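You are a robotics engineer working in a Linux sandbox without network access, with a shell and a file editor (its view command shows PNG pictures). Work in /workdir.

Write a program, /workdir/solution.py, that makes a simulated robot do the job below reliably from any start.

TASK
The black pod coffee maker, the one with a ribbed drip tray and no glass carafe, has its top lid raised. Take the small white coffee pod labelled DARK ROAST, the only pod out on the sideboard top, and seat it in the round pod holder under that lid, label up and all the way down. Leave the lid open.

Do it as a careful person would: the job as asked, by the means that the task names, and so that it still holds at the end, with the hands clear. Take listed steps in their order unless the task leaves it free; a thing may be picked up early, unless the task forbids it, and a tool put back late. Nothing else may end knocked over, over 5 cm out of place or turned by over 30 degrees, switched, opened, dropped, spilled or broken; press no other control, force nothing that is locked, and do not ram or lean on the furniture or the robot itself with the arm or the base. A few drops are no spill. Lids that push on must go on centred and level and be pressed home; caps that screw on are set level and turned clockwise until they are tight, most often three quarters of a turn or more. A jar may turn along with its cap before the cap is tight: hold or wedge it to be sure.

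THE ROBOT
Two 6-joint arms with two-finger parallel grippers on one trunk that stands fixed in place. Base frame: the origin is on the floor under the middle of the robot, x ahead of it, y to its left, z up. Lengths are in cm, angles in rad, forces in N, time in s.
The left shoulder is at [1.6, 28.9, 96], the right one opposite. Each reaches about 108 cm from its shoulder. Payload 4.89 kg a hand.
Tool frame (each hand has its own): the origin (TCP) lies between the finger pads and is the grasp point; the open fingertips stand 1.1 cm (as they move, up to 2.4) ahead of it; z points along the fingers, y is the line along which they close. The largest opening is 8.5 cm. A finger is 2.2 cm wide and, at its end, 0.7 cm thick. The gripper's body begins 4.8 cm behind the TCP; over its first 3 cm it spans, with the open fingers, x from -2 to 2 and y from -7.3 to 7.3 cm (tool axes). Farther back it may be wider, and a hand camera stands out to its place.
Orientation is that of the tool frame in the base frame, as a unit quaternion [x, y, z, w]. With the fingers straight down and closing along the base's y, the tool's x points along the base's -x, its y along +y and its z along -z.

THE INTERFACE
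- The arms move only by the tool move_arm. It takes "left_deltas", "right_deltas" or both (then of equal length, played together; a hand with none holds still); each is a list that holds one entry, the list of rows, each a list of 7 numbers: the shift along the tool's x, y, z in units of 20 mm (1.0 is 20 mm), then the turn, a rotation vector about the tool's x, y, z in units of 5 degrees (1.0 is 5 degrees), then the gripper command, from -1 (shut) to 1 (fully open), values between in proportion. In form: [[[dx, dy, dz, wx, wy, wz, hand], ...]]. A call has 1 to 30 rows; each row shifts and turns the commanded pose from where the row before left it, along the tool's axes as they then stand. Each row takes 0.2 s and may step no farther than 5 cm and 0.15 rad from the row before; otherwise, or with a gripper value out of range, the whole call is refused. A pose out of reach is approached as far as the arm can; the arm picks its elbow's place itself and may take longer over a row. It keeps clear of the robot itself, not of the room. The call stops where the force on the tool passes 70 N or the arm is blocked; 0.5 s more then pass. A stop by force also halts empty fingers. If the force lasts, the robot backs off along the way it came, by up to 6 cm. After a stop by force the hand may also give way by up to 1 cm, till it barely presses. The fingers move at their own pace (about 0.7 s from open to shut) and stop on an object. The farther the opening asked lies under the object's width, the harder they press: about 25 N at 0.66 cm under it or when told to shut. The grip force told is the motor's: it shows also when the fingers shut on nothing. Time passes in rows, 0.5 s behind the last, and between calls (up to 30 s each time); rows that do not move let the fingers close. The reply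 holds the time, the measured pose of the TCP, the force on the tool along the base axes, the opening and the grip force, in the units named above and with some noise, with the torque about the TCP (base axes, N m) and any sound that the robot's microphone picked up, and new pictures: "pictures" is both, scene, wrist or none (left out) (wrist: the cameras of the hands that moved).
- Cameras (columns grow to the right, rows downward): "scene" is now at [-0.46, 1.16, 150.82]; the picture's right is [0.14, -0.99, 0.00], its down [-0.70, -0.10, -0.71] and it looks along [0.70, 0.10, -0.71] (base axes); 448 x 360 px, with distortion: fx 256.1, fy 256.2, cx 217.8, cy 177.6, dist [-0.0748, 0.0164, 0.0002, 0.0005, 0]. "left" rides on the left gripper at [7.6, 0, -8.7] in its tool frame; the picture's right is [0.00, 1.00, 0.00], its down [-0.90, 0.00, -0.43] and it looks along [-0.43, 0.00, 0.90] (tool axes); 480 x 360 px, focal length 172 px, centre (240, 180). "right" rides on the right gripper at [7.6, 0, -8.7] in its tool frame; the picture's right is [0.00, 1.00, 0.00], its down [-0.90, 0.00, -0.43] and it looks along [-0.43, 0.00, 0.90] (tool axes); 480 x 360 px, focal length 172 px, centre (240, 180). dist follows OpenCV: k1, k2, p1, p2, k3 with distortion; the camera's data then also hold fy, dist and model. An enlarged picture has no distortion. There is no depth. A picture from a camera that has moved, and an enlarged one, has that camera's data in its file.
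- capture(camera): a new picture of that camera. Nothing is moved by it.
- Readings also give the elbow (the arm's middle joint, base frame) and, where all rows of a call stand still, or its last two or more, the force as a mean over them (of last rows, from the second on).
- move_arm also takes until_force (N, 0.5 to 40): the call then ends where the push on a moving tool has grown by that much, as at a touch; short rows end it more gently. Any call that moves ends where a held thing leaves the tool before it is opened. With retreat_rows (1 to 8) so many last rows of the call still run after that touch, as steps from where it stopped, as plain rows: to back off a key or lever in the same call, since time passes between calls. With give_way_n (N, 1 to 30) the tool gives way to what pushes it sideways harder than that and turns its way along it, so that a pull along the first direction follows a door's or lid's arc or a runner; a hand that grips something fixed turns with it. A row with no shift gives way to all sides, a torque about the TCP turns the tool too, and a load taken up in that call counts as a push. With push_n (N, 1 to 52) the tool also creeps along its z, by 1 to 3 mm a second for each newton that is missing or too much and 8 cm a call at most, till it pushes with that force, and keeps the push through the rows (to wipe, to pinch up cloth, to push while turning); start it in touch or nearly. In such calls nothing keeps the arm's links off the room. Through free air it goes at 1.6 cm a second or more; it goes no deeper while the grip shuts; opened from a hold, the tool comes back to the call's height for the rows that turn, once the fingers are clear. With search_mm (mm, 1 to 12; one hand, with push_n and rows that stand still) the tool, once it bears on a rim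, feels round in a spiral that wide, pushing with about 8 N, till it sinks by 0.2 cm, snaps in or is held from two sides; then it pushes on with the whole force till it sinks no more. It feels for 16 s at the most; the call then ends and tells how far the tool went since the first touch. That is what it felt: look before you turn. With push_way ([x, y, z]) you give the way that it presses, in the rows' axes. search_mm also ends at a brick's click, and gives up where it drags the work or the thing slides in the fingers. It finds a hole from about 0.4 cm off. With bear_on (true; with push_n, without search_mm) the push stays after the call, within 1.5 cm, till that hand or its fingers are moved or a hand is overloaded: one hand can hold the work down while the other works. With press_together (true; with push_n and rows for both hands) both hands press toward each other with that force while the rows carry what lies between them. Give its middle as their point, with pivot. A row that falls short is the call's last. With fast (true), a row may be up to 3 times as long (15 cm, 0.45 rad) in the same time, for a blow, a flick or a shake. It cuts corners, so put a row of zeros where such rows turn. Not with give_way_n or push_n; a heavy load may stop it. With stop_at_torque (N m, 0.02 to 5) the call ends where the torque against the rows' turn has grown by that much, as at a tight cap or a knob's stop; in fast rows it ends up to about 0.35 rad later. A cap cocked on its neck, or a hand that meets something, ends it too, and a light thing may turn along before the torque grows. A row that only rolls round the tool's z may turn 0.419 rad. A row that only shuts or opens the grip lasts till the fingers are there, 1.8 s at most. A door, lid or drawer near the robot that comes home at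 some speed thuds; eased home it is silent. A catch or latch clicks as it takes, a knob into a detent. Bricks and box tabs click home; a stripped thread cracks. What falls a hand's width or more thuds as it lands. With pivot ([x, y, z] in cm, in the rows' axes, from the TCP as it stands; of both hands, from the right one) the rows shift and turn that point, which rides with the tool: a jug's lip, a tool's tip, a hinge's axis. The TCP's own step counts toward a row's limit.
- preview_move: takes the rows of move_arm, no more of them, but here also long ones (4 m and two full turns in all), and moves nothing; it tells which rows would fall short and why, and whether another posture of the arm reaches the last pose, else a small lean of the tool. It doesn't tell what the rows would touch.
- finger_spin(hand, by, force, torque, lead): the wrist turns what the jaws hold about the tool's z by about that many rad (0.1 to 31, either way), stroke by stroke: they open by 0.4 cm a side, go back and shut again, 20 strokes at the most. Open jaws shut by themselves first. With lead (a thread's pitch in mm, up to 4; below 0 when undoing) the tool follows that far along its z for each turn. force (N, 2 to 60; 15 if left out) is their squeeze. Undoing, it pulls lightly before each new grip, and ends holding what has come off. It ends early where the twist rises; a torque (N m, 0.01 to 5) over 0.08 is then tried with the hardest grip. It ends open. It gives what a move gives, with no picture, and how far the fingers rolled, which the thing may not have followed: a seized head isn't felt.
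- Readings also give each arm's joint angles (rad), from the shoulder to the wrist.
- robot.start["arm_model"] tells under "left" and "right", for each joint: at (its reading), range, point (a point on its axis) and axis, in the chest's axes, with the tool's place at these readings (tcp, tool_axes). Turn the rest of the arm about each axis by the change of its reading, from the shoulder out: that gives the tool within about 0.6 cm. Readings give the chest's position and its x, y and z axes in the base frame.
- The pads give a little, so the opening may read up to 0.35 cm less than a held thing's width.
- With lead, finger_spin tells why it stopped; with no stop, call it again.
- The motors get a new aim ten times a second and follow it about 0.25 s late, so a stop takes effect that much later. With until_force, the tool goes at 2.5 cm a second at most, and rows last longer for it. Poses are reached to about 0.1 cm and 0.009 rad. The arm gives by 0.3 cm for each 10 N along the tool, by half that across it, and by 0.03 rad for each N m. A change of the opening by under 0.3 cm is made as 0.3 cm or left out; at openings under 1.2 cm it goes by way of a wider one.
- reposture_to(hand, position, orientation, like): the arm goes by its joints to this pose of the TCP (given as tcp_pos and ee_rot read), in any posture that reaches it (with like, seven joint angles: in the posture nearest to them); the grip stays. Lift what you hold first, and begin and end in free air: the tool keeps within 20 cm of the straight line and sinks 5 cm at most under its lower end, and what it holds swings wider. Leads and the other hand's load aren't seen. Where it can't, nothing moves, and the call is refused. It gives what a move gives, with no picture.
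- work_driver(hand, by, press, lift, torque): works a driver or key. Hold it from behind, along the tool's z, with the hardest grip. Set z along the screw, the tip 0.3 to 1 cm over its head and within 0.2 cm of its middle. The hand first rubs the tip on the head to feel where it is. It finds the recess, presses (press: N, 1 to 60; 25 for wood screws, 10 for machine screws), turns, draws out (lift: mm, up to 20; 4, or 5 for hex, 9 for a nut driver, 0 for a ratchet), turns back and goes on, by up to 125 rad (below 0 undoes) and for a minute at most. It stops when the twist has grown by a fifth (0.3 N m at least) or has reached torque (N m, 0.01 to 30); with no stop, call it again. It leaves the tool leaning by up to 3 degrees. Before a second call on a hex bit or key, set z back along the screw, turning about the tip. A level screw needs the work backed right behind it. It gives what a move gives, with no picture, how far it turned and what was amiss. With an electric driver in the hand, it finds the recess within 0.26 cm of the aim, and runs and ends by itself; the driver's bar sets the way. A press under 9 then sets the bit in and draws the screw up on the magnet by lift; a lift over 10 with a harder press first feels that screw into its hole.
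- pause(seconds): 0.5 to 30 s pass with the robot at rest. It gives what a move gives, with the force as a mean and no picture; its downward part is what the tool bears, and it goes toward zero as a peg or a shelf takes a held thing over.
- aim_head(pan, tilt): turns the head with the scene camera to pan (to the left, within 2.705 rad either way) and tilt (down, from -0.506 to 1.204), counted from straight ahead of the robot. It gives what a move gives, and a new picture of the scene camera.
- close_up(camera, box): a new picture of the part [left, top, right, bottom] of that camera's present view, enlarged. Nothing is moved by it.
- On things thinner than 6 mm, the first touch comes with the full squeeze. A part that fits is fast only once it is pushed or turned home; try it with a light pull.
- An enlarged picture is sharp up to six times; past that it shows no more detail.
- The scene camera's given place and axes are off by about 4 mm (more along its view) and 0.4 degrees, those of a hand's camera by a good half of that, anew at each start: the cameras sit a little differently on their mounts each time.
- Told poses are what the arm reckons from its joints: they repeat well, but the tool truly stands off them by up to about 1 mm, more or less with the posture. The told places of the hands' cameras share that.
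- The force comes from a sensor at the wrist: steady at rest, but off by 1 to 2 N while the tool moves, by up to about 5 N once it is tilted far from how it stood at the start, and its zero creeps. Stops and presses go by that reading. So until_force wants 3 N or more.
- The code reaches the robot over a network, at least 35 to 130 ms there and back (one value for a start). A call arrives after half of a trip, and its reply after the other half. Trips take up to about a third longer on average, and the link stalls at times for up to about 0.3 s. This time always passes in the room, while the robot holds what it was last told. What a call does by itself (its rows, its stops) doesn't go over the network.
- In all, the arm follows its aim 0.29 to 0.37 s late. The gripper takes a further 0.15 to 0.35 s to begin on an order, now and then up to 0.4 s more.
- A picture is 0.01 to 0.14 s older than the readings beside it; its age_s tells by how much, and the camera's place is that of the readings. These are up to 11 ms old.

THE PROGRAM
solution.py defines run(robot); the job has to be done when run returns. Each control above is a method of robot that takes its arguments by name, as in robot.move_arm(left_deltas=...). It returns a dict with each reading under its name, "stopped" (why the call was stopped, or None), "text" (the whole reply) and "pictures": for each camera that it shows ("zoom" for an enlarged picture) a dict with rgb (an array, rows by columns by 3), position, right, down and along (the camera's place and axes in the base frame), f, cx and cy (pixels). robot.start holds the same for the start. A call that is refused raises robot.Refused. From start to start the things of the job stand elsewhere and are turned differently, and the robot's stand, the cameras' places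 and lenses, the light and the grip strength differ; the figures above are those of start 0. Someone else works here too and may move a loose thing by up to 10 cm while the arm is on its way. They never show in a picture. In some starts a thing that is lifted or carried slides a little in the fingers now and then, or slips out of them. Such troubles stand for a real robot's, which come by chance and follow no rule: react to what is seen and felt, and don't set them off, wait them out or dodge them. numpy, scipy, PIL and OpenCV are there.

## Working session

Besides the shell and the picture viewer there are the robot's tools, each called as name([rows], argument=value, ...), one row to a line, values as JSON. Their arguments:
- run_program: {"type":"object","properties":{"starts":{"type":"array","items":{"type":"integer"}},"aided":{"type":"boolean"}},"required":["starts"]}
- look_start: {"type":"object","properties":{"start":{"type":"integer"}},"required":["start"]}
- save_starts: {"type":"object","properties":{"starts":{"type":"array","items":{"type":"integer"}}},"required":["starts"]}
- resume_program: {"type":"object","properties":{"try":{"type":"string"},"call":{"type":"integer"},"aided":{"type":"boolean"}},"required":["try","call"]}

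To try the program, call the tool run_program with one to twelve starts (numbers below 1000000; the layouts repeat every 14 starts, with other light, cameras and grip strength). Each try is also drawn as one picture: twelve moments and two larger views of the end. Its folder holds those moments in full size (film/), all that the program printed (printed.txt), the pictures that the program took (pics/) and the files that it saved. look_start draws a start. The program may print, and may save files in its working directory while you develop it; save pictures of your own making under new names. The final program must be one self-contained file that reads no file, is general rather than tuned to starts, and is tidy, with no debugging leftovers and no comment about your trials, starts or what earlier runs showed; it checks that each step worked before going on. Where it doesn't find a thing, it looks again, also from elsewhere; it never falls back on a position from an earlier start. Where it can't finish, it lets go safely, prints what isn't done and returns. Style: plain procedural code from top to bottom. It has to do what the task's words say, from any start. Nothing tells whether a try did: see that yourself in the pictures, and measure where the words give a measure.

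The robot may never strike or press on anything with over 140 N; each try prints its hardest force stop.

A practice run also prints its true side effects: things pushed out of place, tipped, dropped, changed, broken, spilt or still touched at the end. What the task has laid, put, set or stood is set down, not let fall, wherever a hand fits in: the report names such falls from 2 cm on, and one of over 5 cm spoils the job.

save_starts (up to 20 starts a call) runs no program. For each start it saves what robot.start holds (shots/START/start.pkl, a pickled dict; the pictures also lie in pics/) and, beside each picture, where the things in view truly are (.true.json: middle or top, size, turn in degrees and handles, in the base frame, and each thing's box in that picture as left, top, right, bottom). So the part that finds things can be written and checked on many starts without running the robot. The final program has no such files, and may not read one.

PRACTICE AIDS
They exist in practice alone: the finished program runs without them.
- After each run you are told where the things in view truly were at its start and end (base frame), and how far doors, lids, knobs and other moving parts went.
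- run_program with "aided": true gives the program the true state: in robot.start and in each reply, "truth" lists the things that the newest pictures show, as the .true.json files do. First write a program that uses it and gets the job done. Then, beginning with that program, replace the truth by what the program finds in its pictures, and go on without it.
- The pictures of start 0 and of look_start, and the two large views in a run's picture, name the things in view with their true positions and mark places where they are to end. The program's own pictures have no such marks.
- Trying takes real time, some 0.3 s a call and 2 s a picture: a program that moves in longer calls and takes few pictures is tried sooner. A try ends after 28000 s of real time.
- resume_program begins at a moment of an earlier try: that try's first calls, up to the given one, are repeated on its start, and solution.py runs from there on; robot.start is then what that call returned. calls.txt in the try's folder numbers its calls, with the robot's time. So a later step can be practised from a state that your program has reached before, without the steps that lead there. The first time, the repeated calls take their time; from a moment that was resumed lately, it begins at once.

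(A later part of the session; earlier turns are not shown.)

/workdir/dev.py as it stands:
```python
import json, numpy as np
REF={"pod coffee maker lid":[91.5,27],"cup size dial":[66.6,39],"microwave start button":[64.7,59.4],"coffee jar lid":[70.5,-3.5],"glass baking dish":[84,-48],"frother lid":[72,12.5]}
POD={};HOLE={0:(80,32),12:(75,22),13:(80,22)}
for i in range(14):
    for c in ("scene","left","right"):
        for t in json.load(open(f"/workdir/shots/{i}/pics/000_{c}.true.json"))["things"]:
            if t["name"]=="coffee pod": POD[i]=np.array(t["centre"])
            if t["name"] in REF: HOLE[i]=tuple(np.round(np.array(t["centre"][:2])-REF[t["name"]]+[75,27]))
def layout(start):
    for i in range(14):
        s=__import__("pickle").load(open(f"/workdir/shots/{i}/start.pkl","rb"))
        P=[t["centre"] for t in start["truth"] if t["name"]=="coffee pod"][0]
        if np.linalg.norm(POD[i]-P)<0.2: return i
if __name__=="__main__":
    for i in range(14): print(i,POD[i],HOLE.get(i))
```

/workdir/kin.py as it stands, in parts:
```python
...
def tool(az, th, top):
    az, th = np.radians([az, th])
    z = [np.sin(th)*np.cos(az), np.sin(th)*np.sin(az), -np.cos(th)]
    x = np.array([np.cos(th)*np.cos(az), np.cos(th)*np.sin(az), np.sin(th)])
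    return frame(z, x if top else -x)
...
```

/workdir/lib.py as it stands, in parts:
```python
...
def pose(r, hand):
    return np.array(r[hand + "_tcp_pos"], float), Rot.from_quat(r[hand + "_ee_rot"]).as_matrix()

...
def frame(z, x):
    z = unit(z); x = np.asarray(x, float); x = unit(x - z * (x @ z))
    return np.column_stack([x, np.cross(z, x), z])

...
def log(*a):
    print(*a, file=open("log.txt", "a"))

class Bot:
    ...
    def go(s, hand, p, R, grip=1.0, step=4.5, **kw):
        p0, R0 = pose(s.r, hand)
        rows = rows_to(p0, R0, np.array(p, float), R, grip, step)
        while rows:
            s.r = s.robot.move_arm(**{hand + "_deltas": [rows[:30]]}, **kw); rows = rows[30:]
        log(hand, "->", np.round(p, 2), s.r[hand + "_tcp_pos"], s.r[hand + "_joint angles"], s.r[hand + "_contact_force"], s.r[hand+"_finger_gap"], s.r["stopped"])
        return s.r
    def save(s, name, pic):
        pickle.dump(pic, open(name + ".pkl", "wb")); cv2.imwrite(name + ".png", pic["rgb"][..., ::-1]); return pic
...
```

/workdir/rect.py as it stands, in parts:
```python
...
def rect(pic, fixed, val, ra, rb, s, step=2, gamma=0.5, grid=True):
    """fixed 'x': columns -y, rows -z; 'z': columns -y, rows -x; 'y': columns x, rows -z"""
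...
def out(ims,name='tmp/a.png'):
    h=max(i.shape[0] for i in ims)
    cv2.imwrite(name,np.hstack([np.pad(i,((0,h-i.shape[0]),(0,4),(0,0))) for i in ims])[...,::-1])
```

View /workdir/tmp/a.png

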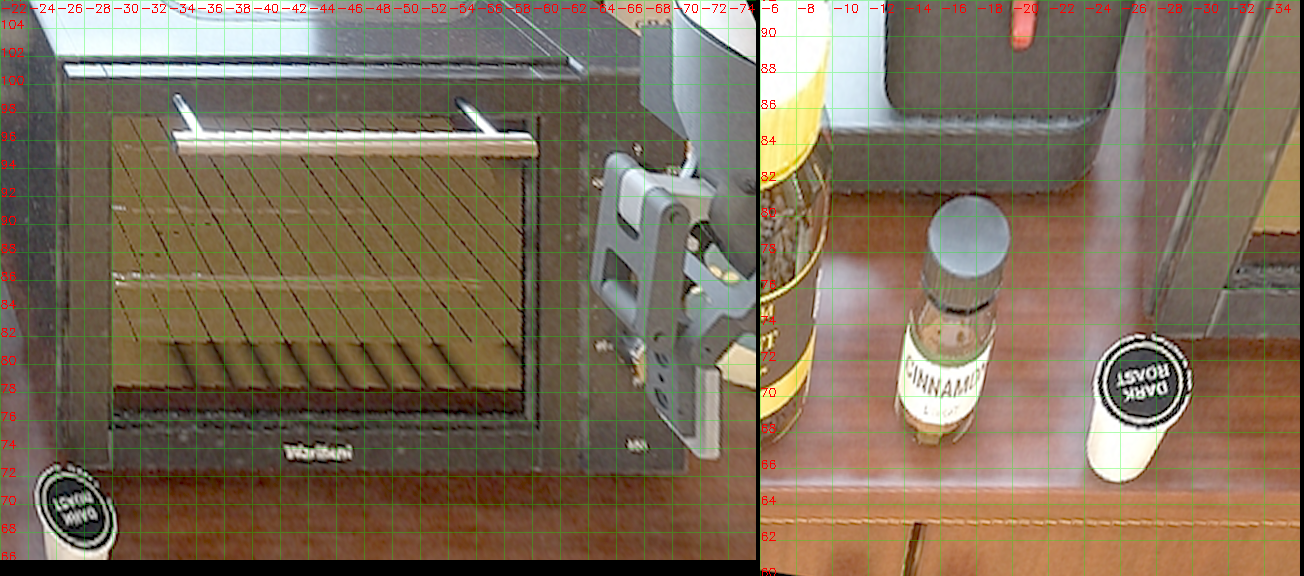

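View /workdir/tmp/b.png

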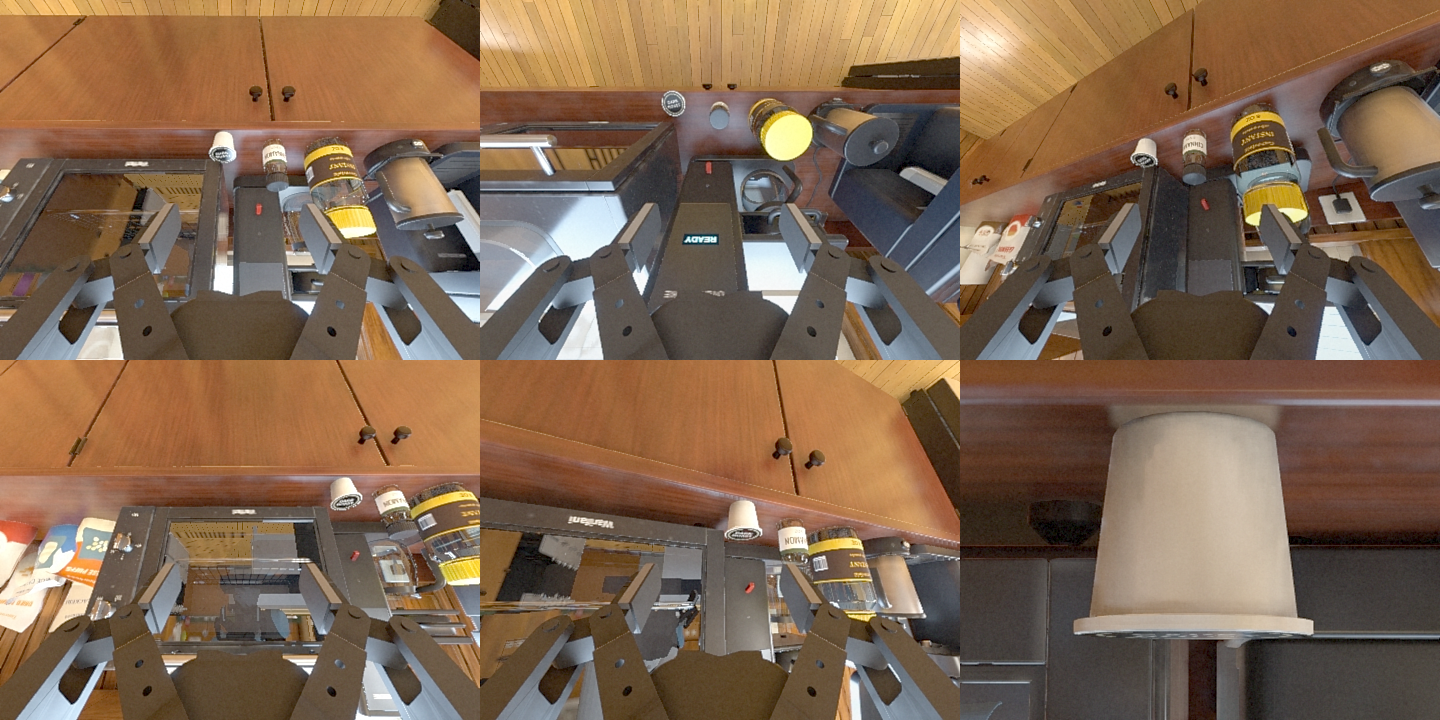

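```bash
cd /workdir; python3 -c "
from rect import *
d='runs/012_start3/'
a=np.hstack([rect(d+'v3.pkl','x',71.0,(-22,-74),(94,68),13), rect(d+'v0.pkl','x',71.0,(-8,-60),(94,68),13)])
b=np.hstack([rect(d+'v1.pkl','z',101.3,(-14,-40),(88,62),13), rect(d+'v1.pkl','z',72.0,(-4,-30),(88,62),13),rect(d+'v2.pkl','y',-26,(62,88),(94,68),13),rect(d+'v0.pkl','x',80.5,(-4,-30),(94,68),13)])
out([np.vstack([a,b])])
"
```

```text
(no output)
```

View /workdir/tmp/a.png

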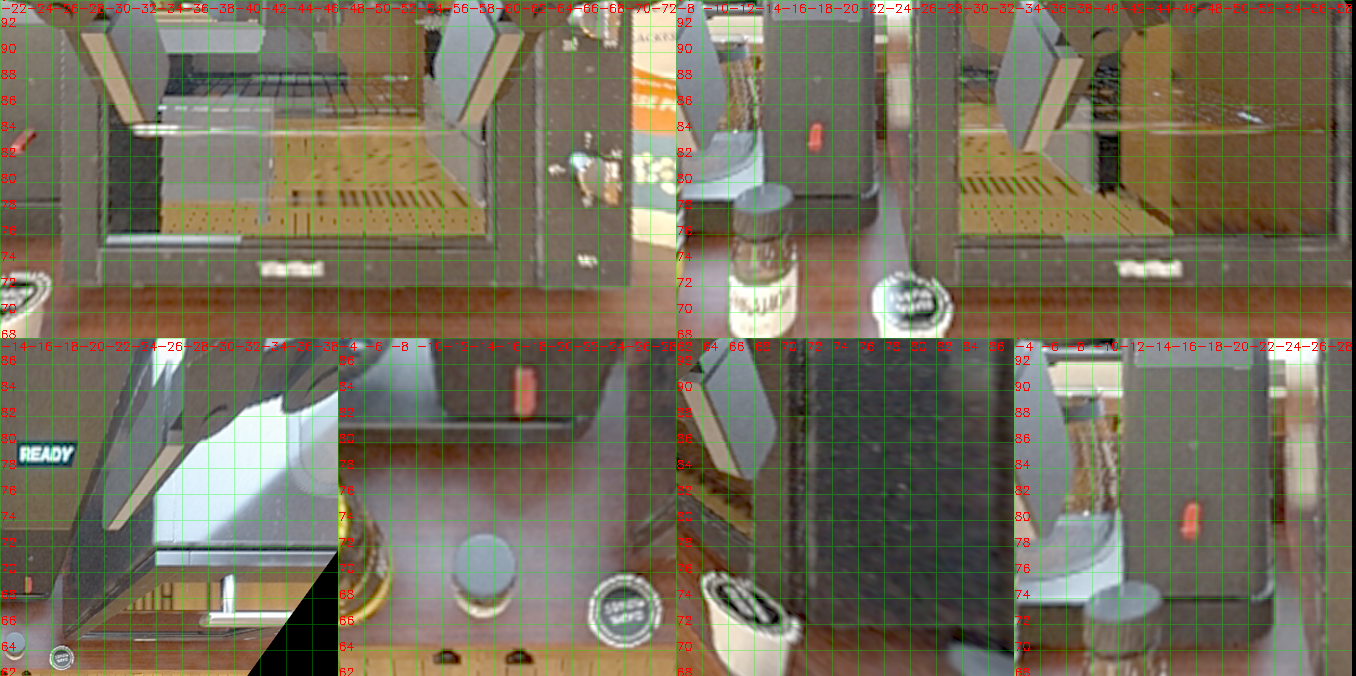

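```bash
cd /workdir; cat > solution.py <<'EOF'
import sys; sys.path.insert(0, "/workdir")
from lib import *
from kin import tool
import dev
TH = 57
def g(w): return w/4.25-1
def run(robot):
    b = Bot(robot)
    D = frame([0,0,-1],[-1,0,0])
    def pod(tag, cam="right"):
        r = robot.capture(camera=cam); b.save(tag, r["pictures"][cam])
        t = [t for t in r["truth"] if t["name"] == "coffee pod"][0]
        p,R=pose(b.r,"right"); log(tag, t["centre"], "tilt", t["tilt"], "rel", (R.T@(np.array(t["centre"])-p)).round(1).tolist(), "gap", b.r["right_finger_gap"], "t", b.r["time_s"])
        return np.array(t["centre"])
    H = np.array(list(dev.HOLE[dev.layout(robot.start)])+[97.2])
    P = np.array([t for t in robot.start["truth"] if t["name"] == "coffee pod"][0]["centre"])
    robot.aim_head(pan=0.0, tilt=-0.5)
    b.go("left", [30, 45, 120], D)
    b.go("right", P+[-16,0,18], tool(0,25,False))
    for k in range(3):
        rel = P - H + [75,27,97.2]
        if rel[1] > -26 and rel[0] > 69: log("nook", rel); return
        R = tool(0, TH, False)
        G = P + [0,0,2.1] - R[:,2]*0.0 + R[:,0]*0.6
        for d in (10, 5, 0):
            b.go("right", G - d*R[:,2], R, grip=g(6.6), **({"until_force":6} if d<10 else {})); P2 = pod(f"a{k}_{d}")
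            if np.linalg.norm(P2-P) > 0.3: break
        else: break
        log("moved", rel.round(1), (P2 - H + [75,27,97.2]).round(1)); P = P2
        b.go("right", G - 10*R[:,2], R, grip=g(6.6))
    b.r = robot.move_arm(right_deltas=[[[0,0,0,0,0,0,-1]]]); log("force", b.r["right_finger_force"]); pod("p4")
    R2 = tool(45, TH, False)
    for i,(p,Q) in enumerate([(G+[0,0,3],R),([H[0]-8, G[1], 90], R),([H[0]-8, H[1]-48, 90], R),([H[0]-10, H[1]-40, 108], tool(20,TH,False)),([H[0]-8, H[1]-10, 108], R2)]):
        b.go("right", p, Q, grip=-1); P = pod(f"p{5+i}")
        if b.r["right_finger_gap"] < 3:
            b.r = robot.pause(seconds=3); pod("lost"); return
    off = pose(b.r, "right")[0] - P
    b.go("right", H + [0,0,4.2+1+2.2] + off, R2, grip=-1); P = pod("p10")
    off = pose(b.r, "right")[0] - P
    b.go("right", H + [0,0,2.2] + off, R2, grip=-1, until_force=4); P = pod("p11")
    b.r = robot.move_arm(right_deltas=[[[0,0,0,0,0,0,g(6.4)]]]); pod("p12")
    p,_ = pose(b.r, "right")
    b.go("right", p - 6*R2[:,2]+[0,0,3], R2, grip=g(6.4)); pod("p13")
    b.go("right", [35,-25,110], tool(0,0,False))
EOF
```

```text
(no output)
```

run_program(starts=[14,15,17,18,19,22,24,26,27,28,31,33], aided=true)

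```text
start 14: the program ran to its end; ended at 36 s after 30 calls; force stops 0; side effects: none; picture: runs/013_start14/film.png
truly, at the start (base frame, cm): coffee pod middle [73.5, -30.1, 72.2], turned 30.0 degrees
truly, at the end (base frame, cm): coffee pod middle [80.5, 32.5, 99.4], turned 71.0 degrees
truly, parts that move: toaster oven door turns from 0 (shut) to 88 (open) degrees: -0 at the start, -0 to -0 on the way, -0 at the end; toaster oven temperature dial turns from 0 (shut) to 270 (open) degrees: 0 at the start, 0 to 0 on the way, 0 at the end; toaster oven timer dial turns from 0 (shut) to 270 (open) degrees: 0 at the start, 0 to 0 on the way, 0 at the end; snack sideboard door turns from 0 (shut) to 105 (open) degrees: 0 at the start, 0 to 0 on the way, 0 at the end; brew switch turns from 0 (shut) to 50 (open) degrees: -0 at the start, -0 to -0 on the way, -0 at the end; filter basket slides from 0 (shut) to 115 (open) mm: 0 at the start, 0 to 0 on the way, 0 at the end; pod coffee maker lid turns from 0 (shut) to 100 (open) degrees: 100 at the start, 100 to 100 on the way, 100 at the end; brew button slides from 0 (shut) to 2 (open) mm: -0 at the start, -0 to -0 on the way, -0 at the end

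start 15: the program ran to its end; ended at 36 s after 30 calls; force stops 0; side effects: none; picture: runs/013_start15/film.png
truly, at the start (base frame, cm): coffee pod middle [66.7, -44.8, 72.2], turned -5.0 degrees; cup size dial middle [66.6, 34.0, 91.0], turned to 0.0 degrees (shut 0.0, open 100.0); frother lid middle [72.0, 7.5, 86.6], turned -90.0 degrees
truly, at the end (base frame, cm): coffee pod middle [75.2, 22.2, 99.4], turned 37.0 degrees
truly, parts that move: cup size dial turns from 0 (shut) to 100 (open) degrees: 0 at the start, 0 to 0 on the way, 0 at the end; toaster oven door turns from 0 (shut) to 88 (open) degrees: -0 at the start, -0 to -0 on the way, -0 at the end; toaster oven temperature dial turns from 0 (shut) to 270 (open) degrees: 0 at the start, 0 to 0 on the way, 0 at the end; toaster oven timer dial turns from 0 (shut) to 270 (open) degrees: 0 at the start, 0 to 0 on the way, 0 at the end; snack sideboard door turns from 0 (shut) to 105 (open) degrees: 0 at the start, 0 to 0 on the way, 0 at the end; brew switch turns from 0 (shut) to 50 (open) degrees: -0 at the start, -0 to -0 on the way, -0 at the end; filter basket slides from 0 (shut) to 115 (open) mm: 0 at the start, 0 to 0 on the way, 0 at the end; pod coffee maker lid turns from 0 (shut) to 100 (open) degrees: 100 at the start, 100 to 100 on the way, 100 at the end

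start 17: the program ran to its end; ended at 34 s after 30 calls; force stops 0; side effects: none; picture: runs/013_start17/film.png
truly, at the start (base frame, cm): coffee pod middle [66.8, -25.3, 72.2], turned 101.0 degrees; microwave start button middle [64.7, 59.4, 120.8], slid to -0.0 (shut 0.0, open 0.2)
truly, at the end (base frame, cm): coffee pod middle [75.3, 27.2, 99.4], turned 142.0 degrees; microwave start button middle [64.7, 59.4, 120.8], slid to -0.0 (shut 0.0, open 0.2)
truly, parts that move: microwave start button slides from 0 (shut) to 2 (open) mm: -0 at the start, -0 to -0 on the way, -0 at the end; toaster oven door turns from 0 (shut) to 88 (open) degrees: -0 at the start, -0 to -0 on the way, -0 at the end; filter basket slides from 0 (shut) to 115 (open) mm: 0 at the start, 0 to 0 on the way, 0 at the end; toaster oven timer dial turns from 0 (shut) to 270 (open) degrees: 0 at the start, 0 to 0 on the way, 0 at the end; brew switch turns from 0 (shut) to 50 (open) degrees: -0 at the start, -0 to -0 on the way, -0 at the end; snack sideboard door turns from 0 (shut) to 105 (open) degrees: 0 at the start, 0 to 0 on the way, 0 at the end; pod coffee maker lid turns from 0 (shut) to 100 (open) degrees: 100 at the start, 100 to 100 on the way, 100 at the end; cup size dial turns from 0 (shut) to 100 (open) degrees: 0 at the start, 0 to 0 on the way, 0 at the end

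start 18: the program ran to its end; ended at 37 s after 30 calls; force stops 0; side effects: none; picture: runs/013_start18/film.png
truly, at the start (base frame, cm): coffee pod middle [62.3, -41.3, 72.2], turned -176.0 degrees; pod coffee maker lid middle [86.5, 27.0, 112.9], turned to 100.0 degrees (shut 0.0, open 100.0); cup size dial middle [61.6, 39.0, 91.0], turned to 0.0 degrees (shut 0.0, open 100.0); frother lid middle [67.0, 12.5, 86.6], turned -90.0 degrees; coffee jar lid middle [65.5, -3.5, 86.6], turned -90.0 degrees; microwave start button middle [59.7, 59.5, 120.8], slid to -0.0 (shut 0.0, open 0.2); brew button middle [62.5, 39.0, 83.0], slid to -0.0 (shut 0.0, open 0.2); glass baking dish middle [79.0, -48.0, 103.0], turned -90.0 degrees; pod coffee maker middle [76.5, 31.5, 85.7], turned -90.0 degrees; frother jug middle [66.2, 10.3, 79.5], turned -110.0 degrees; filter basket middle [83.2, -2.8, 94.6], slid to 0.0 (shut 0.0, open 11.5); toaster oven door middle [66.7, -44.6, 86.9], turned to -0.0 degrees (shut 0.0, open 88.0)
truly, at the end (base frame, cm): coffee pod middle [69.9, 27.3, 99.4], turned -126.0 degrees; pod holder top [70.0, 27.0, 97.2], turned -90.0 degrees; spice jar cap middle [64.0, -15.0, 79.3], turned -90.0 degrees; cup size dial middle [61.6, 39.0, 91.0], turned to 0.0 degrees (shut 0.0, open 100.0); coffee jar lid middle [65.5, -3.5, 86.6], turned -90.0 degrees; toaster oven door middle [66.7, -44.6, 86.9], turned to -0.0 degrees (shut 0.0, open 88.0)
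truly, parts that move: pod coffee maker lid turns from 0 (shut) to 100 (open) degrees: 100 at the start, 100 to 100 on the way, 100 at the end; cup size dial turns from 0 (shut) to 100 (open) degrees: 0 at the start, 0 to 0 on the way, 0 at the end; microwave start button slides from 0 (shut) to 2 (open) mm: -0 at the start, -0 to -0 on the way, -0 at the end; brew button slides from 0 (shut) to 2 (open) mm: -0 at the start, -0 to -0 on the way, -0 at the end; filter basket slides from 0 (shut) to 115 (open) mm: 0 at the start, 0 to 0 on the way, 0 at the end; toaster oven door turns from 0 (shut) to 88 (open) degrees: -0 at the start, -0 to -0 on the way, -0 at the end; toaster oven temperature dial turns from 0 (shut) to 270 (open) degrees: 0 at the start, 0 to 0 on the way, 0 at the end; toaster oven timer dial turns from 0 (shut) to 270 (open) degrees: 0 at the start, 0 to 0 on the way, 0 at the end

start 19: the program ran to its end; ended at 36 s after 30 calls; force stops 0; side effects: none; picture: runs/013_start19/film.png
truly, at the start (base frame, cm): coffee pod middle [67.9, -34.9, 72.2], turned 9.0 degrees; coffee jar lid middle [70.5, -8.5, 86.6], turned -90.0 degrees; cup size dial middle [66.6, 34.0, 91.0], turned to 0.0 degrees (shut 0.0, open 100.0); microwave start button middle [64.7, 54.4, 120.8], slid to -0.0 (shut 0.0, open 0.2); spice jar cap middle [69.0, -20.0, 79.3], turned -90.0 degrees
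truly, at the end (base frame, cm): coffee pod middle [75.3, 22.2, 99.4], turned 52.0 degrees
truly, parts that move: cup size dial turns from 0 (shut) to 100 (open) degrees: 0 at the start, 0 to 0 on the way, 0 at the end; microwave start button slides from 0 (shut) to 2 (open) mm: -0 at the start, -0 to -0 on the way, -0 at the end; toaster oven door turns from 0 (shut) to 88 (open) degrees: -0 at the start, -0 to -0 on the way, -0 at the end; toaster oven temperature dial turns from 0 (shut) to 270 (open) degrees: 0 at the start, 0 to 0 on the way, 0 at the end; toaster oven timer dial turns from 0 (shut) to 270 (open) degrees: 0 at the start, 0 to 0 on the way, 0 at the end; filter basket slides from 0 (shut) to 115 (open) mm: 0 at the start, 0 to 0 on the way, 0 at the end; snack sideboard door turns from 0 (shut) to 105 (open) degrees: 0 at the start, 0 to 0 on the way, 0 at the end; brew switch turns from 0 (shut) to 50 (open) degrees: -0 at the start, -0 to -0 on the way, -0 at the end

start 22: the program ran to its end; ended at 36 s after 30 calls; force stops 0; side effects: none; picture: runs/013_start22/film.png
truly, at the start (base frame, cm): coffee pod middle [67.1, -22.4, 72.2], turned 30.0 degrees; cup size dial middle [66.6, 44.0, 91.0], turned to 0.0 degrees (shut 0.0, open 100.0); frother lid middle [72.0, 17.5, 86.6], turned -90.0 degrees; coffee jar lid middle [70.5, 1.5, 86.6], turned -90.0 degrees; pod coffee maker lid middle [91.5, 32.0, 112.9], turned to 100.0 degrees (shut 0.0, open 100.0); toaster oven door middle [71.7, -39.6, 86.9], turned to -0.0 degrees (shut 0.0, open 88.0); glass baking dish middle [84.0, -43.0, 103.0], turned -90.0 degrees; microwave start button middle [64.7, 64.4, 120.8], slid to -0.0 (shut 0.0, open 0.2);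 spice jar cap middle [69.0, -10.0, 79.3], turned -90.0 degrees; brew button middle [67.6, 44.0, 83.0], slid to -0.0 (shut 0.0, open 0.2)
truly, at the end (base frame, cm): coffee pod middle [75.2, 32.2, 99.4], turned 72.0 degrees
truly, parts that move: cup size dial turns from 0 (shut) to 100 (open) degrees: 0 at the start, 0 to 0 on the way, 0 at the end; pod coffee maker lid turns from 0 (shut) to 100 (open) degrees: 100 at the start, 100 to 100 on the way, 100 at the end; toaster oven door turns from 0 (shut) to 88 (open) degrees: -0 at the start, -0 to -0 on the way, -0 at the end; microwave start button slides from 0 (shut) to 2 (open) mm: -0 at the start, -0 to -0 on the way, -0 at the end; brew button slides from 0 (shut) to 2 (open) mm: -0 at the start, -0 to -0 on the way, -0 at the end; toaster oven temperature dial turns from 0 (shut) to 270 (open) degrees: 0 at the start, 0 to 0 on the way, 0 at the end; filter basket slides from 0 (shut) to 115 (open) mm: 0 at the start, 0 to 0 on the way, 0 at the end; toaster oven timer dial turns from 0 (shut) to 270 (open) degrees: 0 at the start, 0 to 0 on the way, 0 at the end

start 24: the program ran to its end; ended at 34 s after 30 calls; force stops 0; side effects: none; picture: runs/013_start24/film.png
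truly, at the start (base frame, cm): coffee pod middle [62.0, -29.5, 72.2], turned 99.0 degrees; glass baking dish middle [79.0, -48.0, 103.0], turned -90.0 degrees; cup size dial middle [61.6, 39.0, 91.0], turned to 0.0 degrees (shut 0.0, open 100.0); microwave start button middle [59.7, 59.4, 120.8], slid to -0.0 (shut 0.0, open 0.2); toaster oven door middle [66.7, -44.6, 86.9], turned to -0.0 degrees (shut 0.0, open 88.0); coffee jar lid middle [65.5, -3.5, 86.6], turned -90.0 degrees
truly, at the end (base frame, cm): coffee pod middle [70.2, 27.2, 99.4], turned 146.0 degrees; spice jar cap middle [64.0, -15.0, 79.3], turned -90.0 degrees; cup size dial middle [61.6, 39.0, 91.0], turned to 0.0 degrees (shut 0.0, open 100.0); coffee jar lid middle [65.5, -3.5, 86.6], turned -90.0 degrees; toaster oven door middle [66.7, -44.6, 86.9], turned to -0.0 degrees (shut 0.0, open 88.0)
truly, parts that move: cup size dial turns from 0 (shut) to 100 (open) degrees: 0 at the start, 0 to 0 on the way, 0 at the end; microwave start button slides from 0 (shut) to 2 (open) mm: -0 at the start, -0 to -0 on the way, -0 at the end; toaster oven door turns from 0 (shut) to 88 (open) degrees: -0 at the start, -0 to -0 on the way, -0 at the end; toaster oven temperature dial turns from 0 (shut) to 270 (open) degrees: 0 at the start, 0 to 0 on the way, 0 at the end; toaster oven timer dial turns from 0 (shut) to 270 (open) degrees: 0 at the start, 0 to 0 on the way, 0 at the end; filter basket slides from 0 (shut) to 115 (open) mm: 0 at the start, 0 to 0 on the way, 0 at the end; snack sideboard door turns from 0 (shut) to 105 (open) degrees: 0 at the start, 0 to 0 on the way, 0 at the end; brew switch turns from 0 (shut) to 50 (open) degrees: -0 at the start, -0 to -0 on the way, -0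 at the end

start 26: the program ran to its end; ended at 35 s after 30 calls; force stops 0; side effects: none; picture: runs/013_start26/film.png
truly, at the start (base frame, cm): coffee pod middle [68.1, -35.0, 72.2], turned -44.0 degrees; coffee jar lid middle [70.5, -8.5, 86.6], turned -90.0 degrees
truly, at the end (base frame, cm): coffee pod middle [74.9, 22.1, 99.4], turned 0.0 degrees
truly, parts that move: toaster oven door turns from 0 (shut) to 88 (open) degrees: -0 at the start, -0 to -0 on the way, -0 at the end; toaster oven temperature dial turns from 0 (shut) to 270 (open) degrees: 0 at the start, 0 to 0 on the way, 0 at the end; toaster oven timer dial turns from 0 (shut) to 270 (open) degrees: 0 at the start, 0 to 0 on the way, 0 at the end; filter basket slides from 0 (shut) to 115 (open) mm: 0 at the start, 0 to 0 on the way, 0 at the end; snack sideboard door turns from 0 (shut) to 105 (open) degrees: 0 at the start, 0 to 0 on the way, 0 at the end; brew switch turns from 0 (shut) to 50 (open) degrees: -0 at the start, -0 to -0 on the way, -0 at the end; pod coffee maker lid turns from 0 (shut) to 100 (open) degrees: 100 at the start, 100 to 100 on the way, 100 at the end; cup size dial turns from 0 (shut) to 100 (open) degrees: 0 at the start, 0 to 0 on the way, 0 at the end

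start 27: the program ran to its end; ended at 37 s after 30 calls; force stops 0; side effects: none; picture: runs/013_start27/film.png
truly, at the start (base frame, cm): coffee pod middle [73.0, -43.1, 72.2], turned 34.0 degrees
truly, at the end (base frame, cm): coffee pod middle [80.4, 22.5, 99.4], turned 72.0 degrees
truly, parts that move: toaster oven door turns from 0 (shut) to 88 (open) degrees: -0 at the start, -0 to -0 on the way, -0 at the end; toaster oven temperature dial turns from 0 (shut) to 270 (open) degrees: 0 at the start, 0 to 0 on the way, 0 at the end; toaster oven timer dial turns from 0 (shut) to 270 (open) degrees: 0 at the start, 0 to 0 on the way, 0 at the end; snack sideboard door turns from 0 (shut) to 105 (open) degrees: 0 at the start, 0 to 0 on the way, 0 at the end; brew switch turns from 0 (shut) to 50 (open) degrees: -0 at the start, -0 to -0 on the way, -0 at the end; filter basket slides from 0 (shut) to 115 (open) mm: 0 at the start, 0 to 0 on the way, 0 at the end; pod coffee maker lid turns from 0 (shut) to 100 (open) degrees: 100 at the start, 100 to 100 on the way, 100 at the end; brew button slides from 0 (shut) to 2 (open) mm: -0 at the start, -0 to -0 on the way, -0 at the end

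start 28: the program ran to its end; ended at 33 s after 30 calls; force stops 0; side effects: none; picture: runs/013_start28/film.png
truly, at the start (base frame, cm): coffee pod middle [73.5, -30.1, 72.2], turned 30.0 degrees; cup size dial middle [71.6, 44.0, 91.0], turned to 0.0 degrees (shut 0.0, open 100.0); frother lid middle [77.0, 17.5, 86.6], turned -90.0 degrees; microwave start button middle [69.7, 64.4, 120.8], slid to -0.0 (shut 0.0, open 0.2); pod coffee maker lid middle [96.5, 32.0, 112.9], turned to 100.0 degrees (shut 0.0, open 100.0); brew button middle [72.6, 44.0, 83.0], slid to -0.0 (shut 0.0, open 0.2); coffee jar lid middle [75.5, 1.5, 86.6], turned -90.0 degrees; microwave stop button middle [69.7, 68.8, 120.8], slid to -0.0 (shut 0.0, open 0.2)
truly, at the end (base frame, cm): coffee pod middle [80.3, 32.2, 99.4], turned 74.0 degrees
truly, parts that move: cup size dial turns from 0 (shut) to 100 (open) degrees: 0 at the start, 0 to 0 on the way, 0 at the end; microwave start button slides from 0 (shut) to 2 (open) mm: -0 at the start, -0 to -0 on the way, -0 at the end; pod coffee maker lid turns from 0 (shut) to 100 (open) degrees: 100 at the start, 100 to 100 on the way, 100 at the end; brew button slides from 0 (shut) to 2 (open) mm: -0 at the start, -0 to -0 on the way, -0 at the end; microwave stop button slides from 0 (shut) to 2 (open) mm: -0 at the start, -0 to -0 on the way, -0 at the end; toaster oven door turns from 0 (shut) to 88 (open) degrees: -0 at the start, -0 to -0 on the way, -0 at the end; brew switch turns from 0 (shut) to 50 (open) degrees: -0 at the start, -0 to -0 on the way, -0 at the end; toaster oven temperature dial turns from 0 (shut) to 270 (open) degrees: 0 at the start, 0 to 0 on the way, 0 at the end

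start 31: the program ran to its end; ended at 42 s after 35 calls; force stops 0; side effects: none; picture: runs/013_start31/film.png
truly, at the start (base frame, cm): coffee pod middle [66.8, -25.3, 72.2], turned 101.0 degrees; cup size dial middle [66.6, 39.0, 91.0], turned to 0.0 degrees (shut 0.0, open 100.0); frother lid middle [72.0, 12.5, 86.6], turned -90.0 degrees; microwave start button middle [64.7, 59.4, 120.8], slid to -0.0 (shut 0.0, open 0.2); pod coffee maker lid middle [91.5, 27.0, 112.9], turned to 100.0 degrees (shut 0.0, open 100.0); brew button middle [67.6, 39.0, 83.0], slid to -0.0 (shut 0.0, open 0.2); coffee jar lid middle [70.5, -3.5, 86.6], turned -90.0 degrees; microwave stop button middle [64.7, 63.8, 120.8], slid to -0.0 (shut 0.0, open 0.2)
truly, at the end (base frame, cm): coffee pod middle [75.3, 27.2, 99.4], turned 141.0 degrees
truly, parts that move: cup size dial turns from 0 (shut) to 100 (open) degrees: 0 at the start, 0 to 0 on the way, 0 at the end; microwave start button slides from 0 (shut) to 2 (open) mm: -0 at the start, -0 to -0 on the way, -0 at the end; pod coffee maker lid turns from 0 (shut) to 100 (open) degrees: 100 at the start, 100 to 100 on the way, 100 at the end; brew button slides from 0 (shut) to 2 (open) mm: -0 at the start, -0 to -0 on the way, -0 at the end; microwave stop button slides from 0 (shut) to 2 (open) mm: -0 at the start, -0 to -0 on the way, -0 at the end; toaster oven door turns from 0 (shut) to 88 (open) degrees: -0 at the start, -0 to -0 on the way, -0 at the end; filter basket slides from 0 (shut) to 115 (open) mm: 0 at the start, 0 to 0 on the way, 0 at the end; toaster oven timer dial turns from 0 (shut) to 270 (open) degrees: 0 at the start, 0 to 0 on the way, 0 at the end

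start 33: the program ran to its end; ended at 37 s after 30 calls; force stops 0; side effects: none; picture: runs/013_start33/film.png
truly, at the start (base frame, cm): coffee pod middle [67.9, -34.9, 72.2], turned 9.0 degrees
truly, at the end (base frame, cm): coffee pod middle [75.3, 22.3, 99.4], turned 56.0 degrees
truly, parts that move: toaster oven door turns from 0 (shut) to 88 (open) degrees: -0 at the start, -0 to -0 on the way, -0 at the end; toaster oven temperature dial turns from 0 (shut) to 270 (open) degrees: 0 at the start, 0 to 0 on the way, 0 at the end; toaster oven timer dial turns from 0 (shut) to 270 (open) degrees: 0 at the start, 0 to 0 on the way, 0 at the end; filter basket slides from 0 (shut) to 115 (open) mm: 0 at the start, 0 to 0 on the way, 0 at the end; snack sideboard door turns from 0 (shut) to 105 (open) degrees: 0 at the start, 0 to 0 on the way, 0 at the end; brew switch turns from 0 (shut) to 50 (open) degrees: -0 at the start, -0 to -0 on the way, -0 at the end; pod coffee maker lid turns from 0 (shut) to 100 (open) degrees: 100 at the start, 100 to 100 on the way, 100 at the end; cup size dial turns from 0 (shut) to 100 (open) degrees: 0 at the start, 0 to 0 on the way, 0 at the end
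```

```bash
cd /workdir; for i in 14 15 17 18 19 22 24 26 27 28 31 33; do echo == $i $(grep -E "^force|^moved|^nook" runs/013_start$i/log.txt) $(grep -E "^p(4|5|6|7|8|9|10|11) " runs/013_start$i/log.txt | sed -E 's/.*tilt ([0-9]+) rel \[(.*), (.*), (.*)\] gap ([0-9.]+).*/\1:\2,\4/') $(grep -E "^p1[12] " runs/013_start$i/log.txt | cut -d']' -f1); done; grep -E "^a" runs/013_start31/log.txt; grep -E "^p1[0-3]" runs/013_start14/log.txt
```

```text
== 14 force 25.6 0:1.2,1.1 0:1.2,1.1 0:1.3,1.2 0:1.3,1.1 1:1.6,1.4 1:1.7,1.4 1:1.7,1.4 1:1.7,1.4 p11 [80.0, 32.0, 101.2 p12 [80.5, 32.5, 99.4
== 15 force 20.4 0:1.1,1.2 0:1.1,1.2 0:1.2,1.2 0:1.1,1.2 0:1.2,1.2 2:1.7,1.5 2:1.7,1.5 2:1.6,1.6 p11 [75.0, 22.0, 100.7 p12 [75.2, 22.2, 99.4
== 17 force 39.5 0:1.1,1.2 1:1.1,1.1 1:1.1,1.2 1:1.1,1.2 0:1.0,1.1 1:1.0,1.2 1:1.1,1.2 1:1.0,1.2 p11 [75.0, 27.0, 101.6 p12 [75.3, 27.2, 99.4
== 18 force 35.1 0:1.1,1.2 0:1.2,1.2 1:1.1,1.2 0:1.1,1.2 1:1.1,1.1 0:1.1,1.2 0:1.2,1.2 0:1.1,1.1 p11 [69.9, 26.9, 101.5 p12 [69.9, 27.3, 99.4
== 19 force 28.7 0:1.2,1.2 0:1.2,1.2 1:1.2,1.2 1:1.2,1.2 0:1.2,1.2 0:1.3,1.2 0:1.2,1.2 1:1.1,1.2 p11 [75.0, 21.9, 101.5 p12 [75.3, 22.2, 99.4
== 22 force 41.3 0:1.1,1.2 1:1.1,1.1 1:1.6,1.6 1:1.7,1.6 1:1.9,1.7 1:2.0,1.7 1:1.9,1.8 1:1.9,1.7 p11 [74.9, 31.9, 100.4 p12 [75.2, 32.2, 99.4
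== 24 force 35.4 0:1.2,1.2 0:1.1,1.2 0:1.1,1.2 0:1.2,1.2 0:1.1,1.2 1:2.1,1.9 1:2.1,1.9 1:2.1,1.9 p11 [70.0, 27.0, 100.5 p12 [70.2, 27.2, 99.4
== 26 force 44.9 0:1.2,1.2 1:1.1,1.2 1:1.2,1.2 1:1.2,1.2 0:1.2,1.2 1:2.0,1.8 2:2.4,2.1 2:2.4,2.1 p11 [75.0, 22.0, 100.0 p12 [74.9, 22.1, 99.4
== 27 force 39.7 0:1.1,1.1 0:1.1,1.1 0:1.2,1.1 0:1.1,1.1 0:1.1,1.0 2:1.1,1.0 1:1.3,1.1 1:1.3,1.1 p11 [80.0, 22.0, 101.8 p12 [80.4, 22.5, 99.4
== 28 force 40.4 0:1.2,1.1 1:1.1,1.1 0:1.1,1.1 0:1.3,1.2 0:1.3,1.3 1:1.6,1.5 1:1.9,1.7 1:1.8,1.7 p11 [80.0, 32.0, 100.7 p12 [80.3, 32.2, 99.4
== 31 moved [ 66.8 -25.3 72.2] [ 68.1 -22.6 72.2] force 22.2 0:1.1,1.2 0:1.1,1.2 1:1.1,1.2 0:1.1,1.2 0:1.1,1.2 1:1.1,1.2 1:1.5,1.4 1:1.4,1.4 p11 [75.0, 27.0, 101.2 p12 [75.3, 27.2, 99.4
== 33 force 30.6 0:1.2,1.2 0:1.2,1.1 0:1.1,1.2 0:1.2,1.2 0:1.1,1.1 0:1.1,1.2 0:1.1,1.2 0:1.1,1.2 p11 [75.0, 21.9, 101.5 p12 [75.3, 22.3, 99.4
a0_10 [66.8, -25.3, 72.2] tilt 0 rel [1.1, -0.1, 11.1] gap 6.6 t 8.2
a0_5 [68.1, -22.6, 72.2] tilt 0 rel [0.5, 2.7, 7.3] gap 6.6 t 11.2
a1_10 [68.1, -22.6, 72.2] tilt 0 rel [1.2, 0.0, 11.2] gap 6.6 t 13.8
a1_5 [68.1, -22.6, 72.2] tilt 0 rel [1.2, 0.0, 6.1] gap 6.6 t 16.8
a1_0 [68.1, -22.6, 72.2] tilt 0 rel [1.2, 0.0, 1.1] gap 6.6 t 19.8
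p10 [80.0, 32.0, 104.6] tilt 1 rel [1.7, 0.0, 1.4] gap 4.95 t 27.0
p11 [80.0, 32.0, 101.2] tilt 1 rel [1.7, 0.0, 1.4] gap 4.95 t 29.5
p12 [80.5, 32.5, 99.4] tilt 1 rel [2.8, 0.0, 3.0] gap 6.45 t 31.0
p13 [80.5, 32.5, 99.4] tilt 1 rel [5.4, 0.1, 10.6] gap 6.45 t 32.2
```

```bash
cd /workdir; python3 -c "
from rect import *
d='runs/004_start3/'
a=rect(d+'z3.pkl','z',101.4,(35,19),(82,67),40,1)
b=rect('runs/005_start3/v0.pkl','z',101.4,(45,18),(97,67),20,2)
out([a,b])
d='runs/012_start3/'
out([rect(d+'s3.pkl','x',69,(46,16),(106,66),14,2),rect(d+'s3.pkl','z',72.5,(40,14),(92,62),14,2),rect(d+'s2.pkl','x',80.5,(12,-28),(114,68),13,2)],'tmp/b.png')
"
```

```text
(no output)
```

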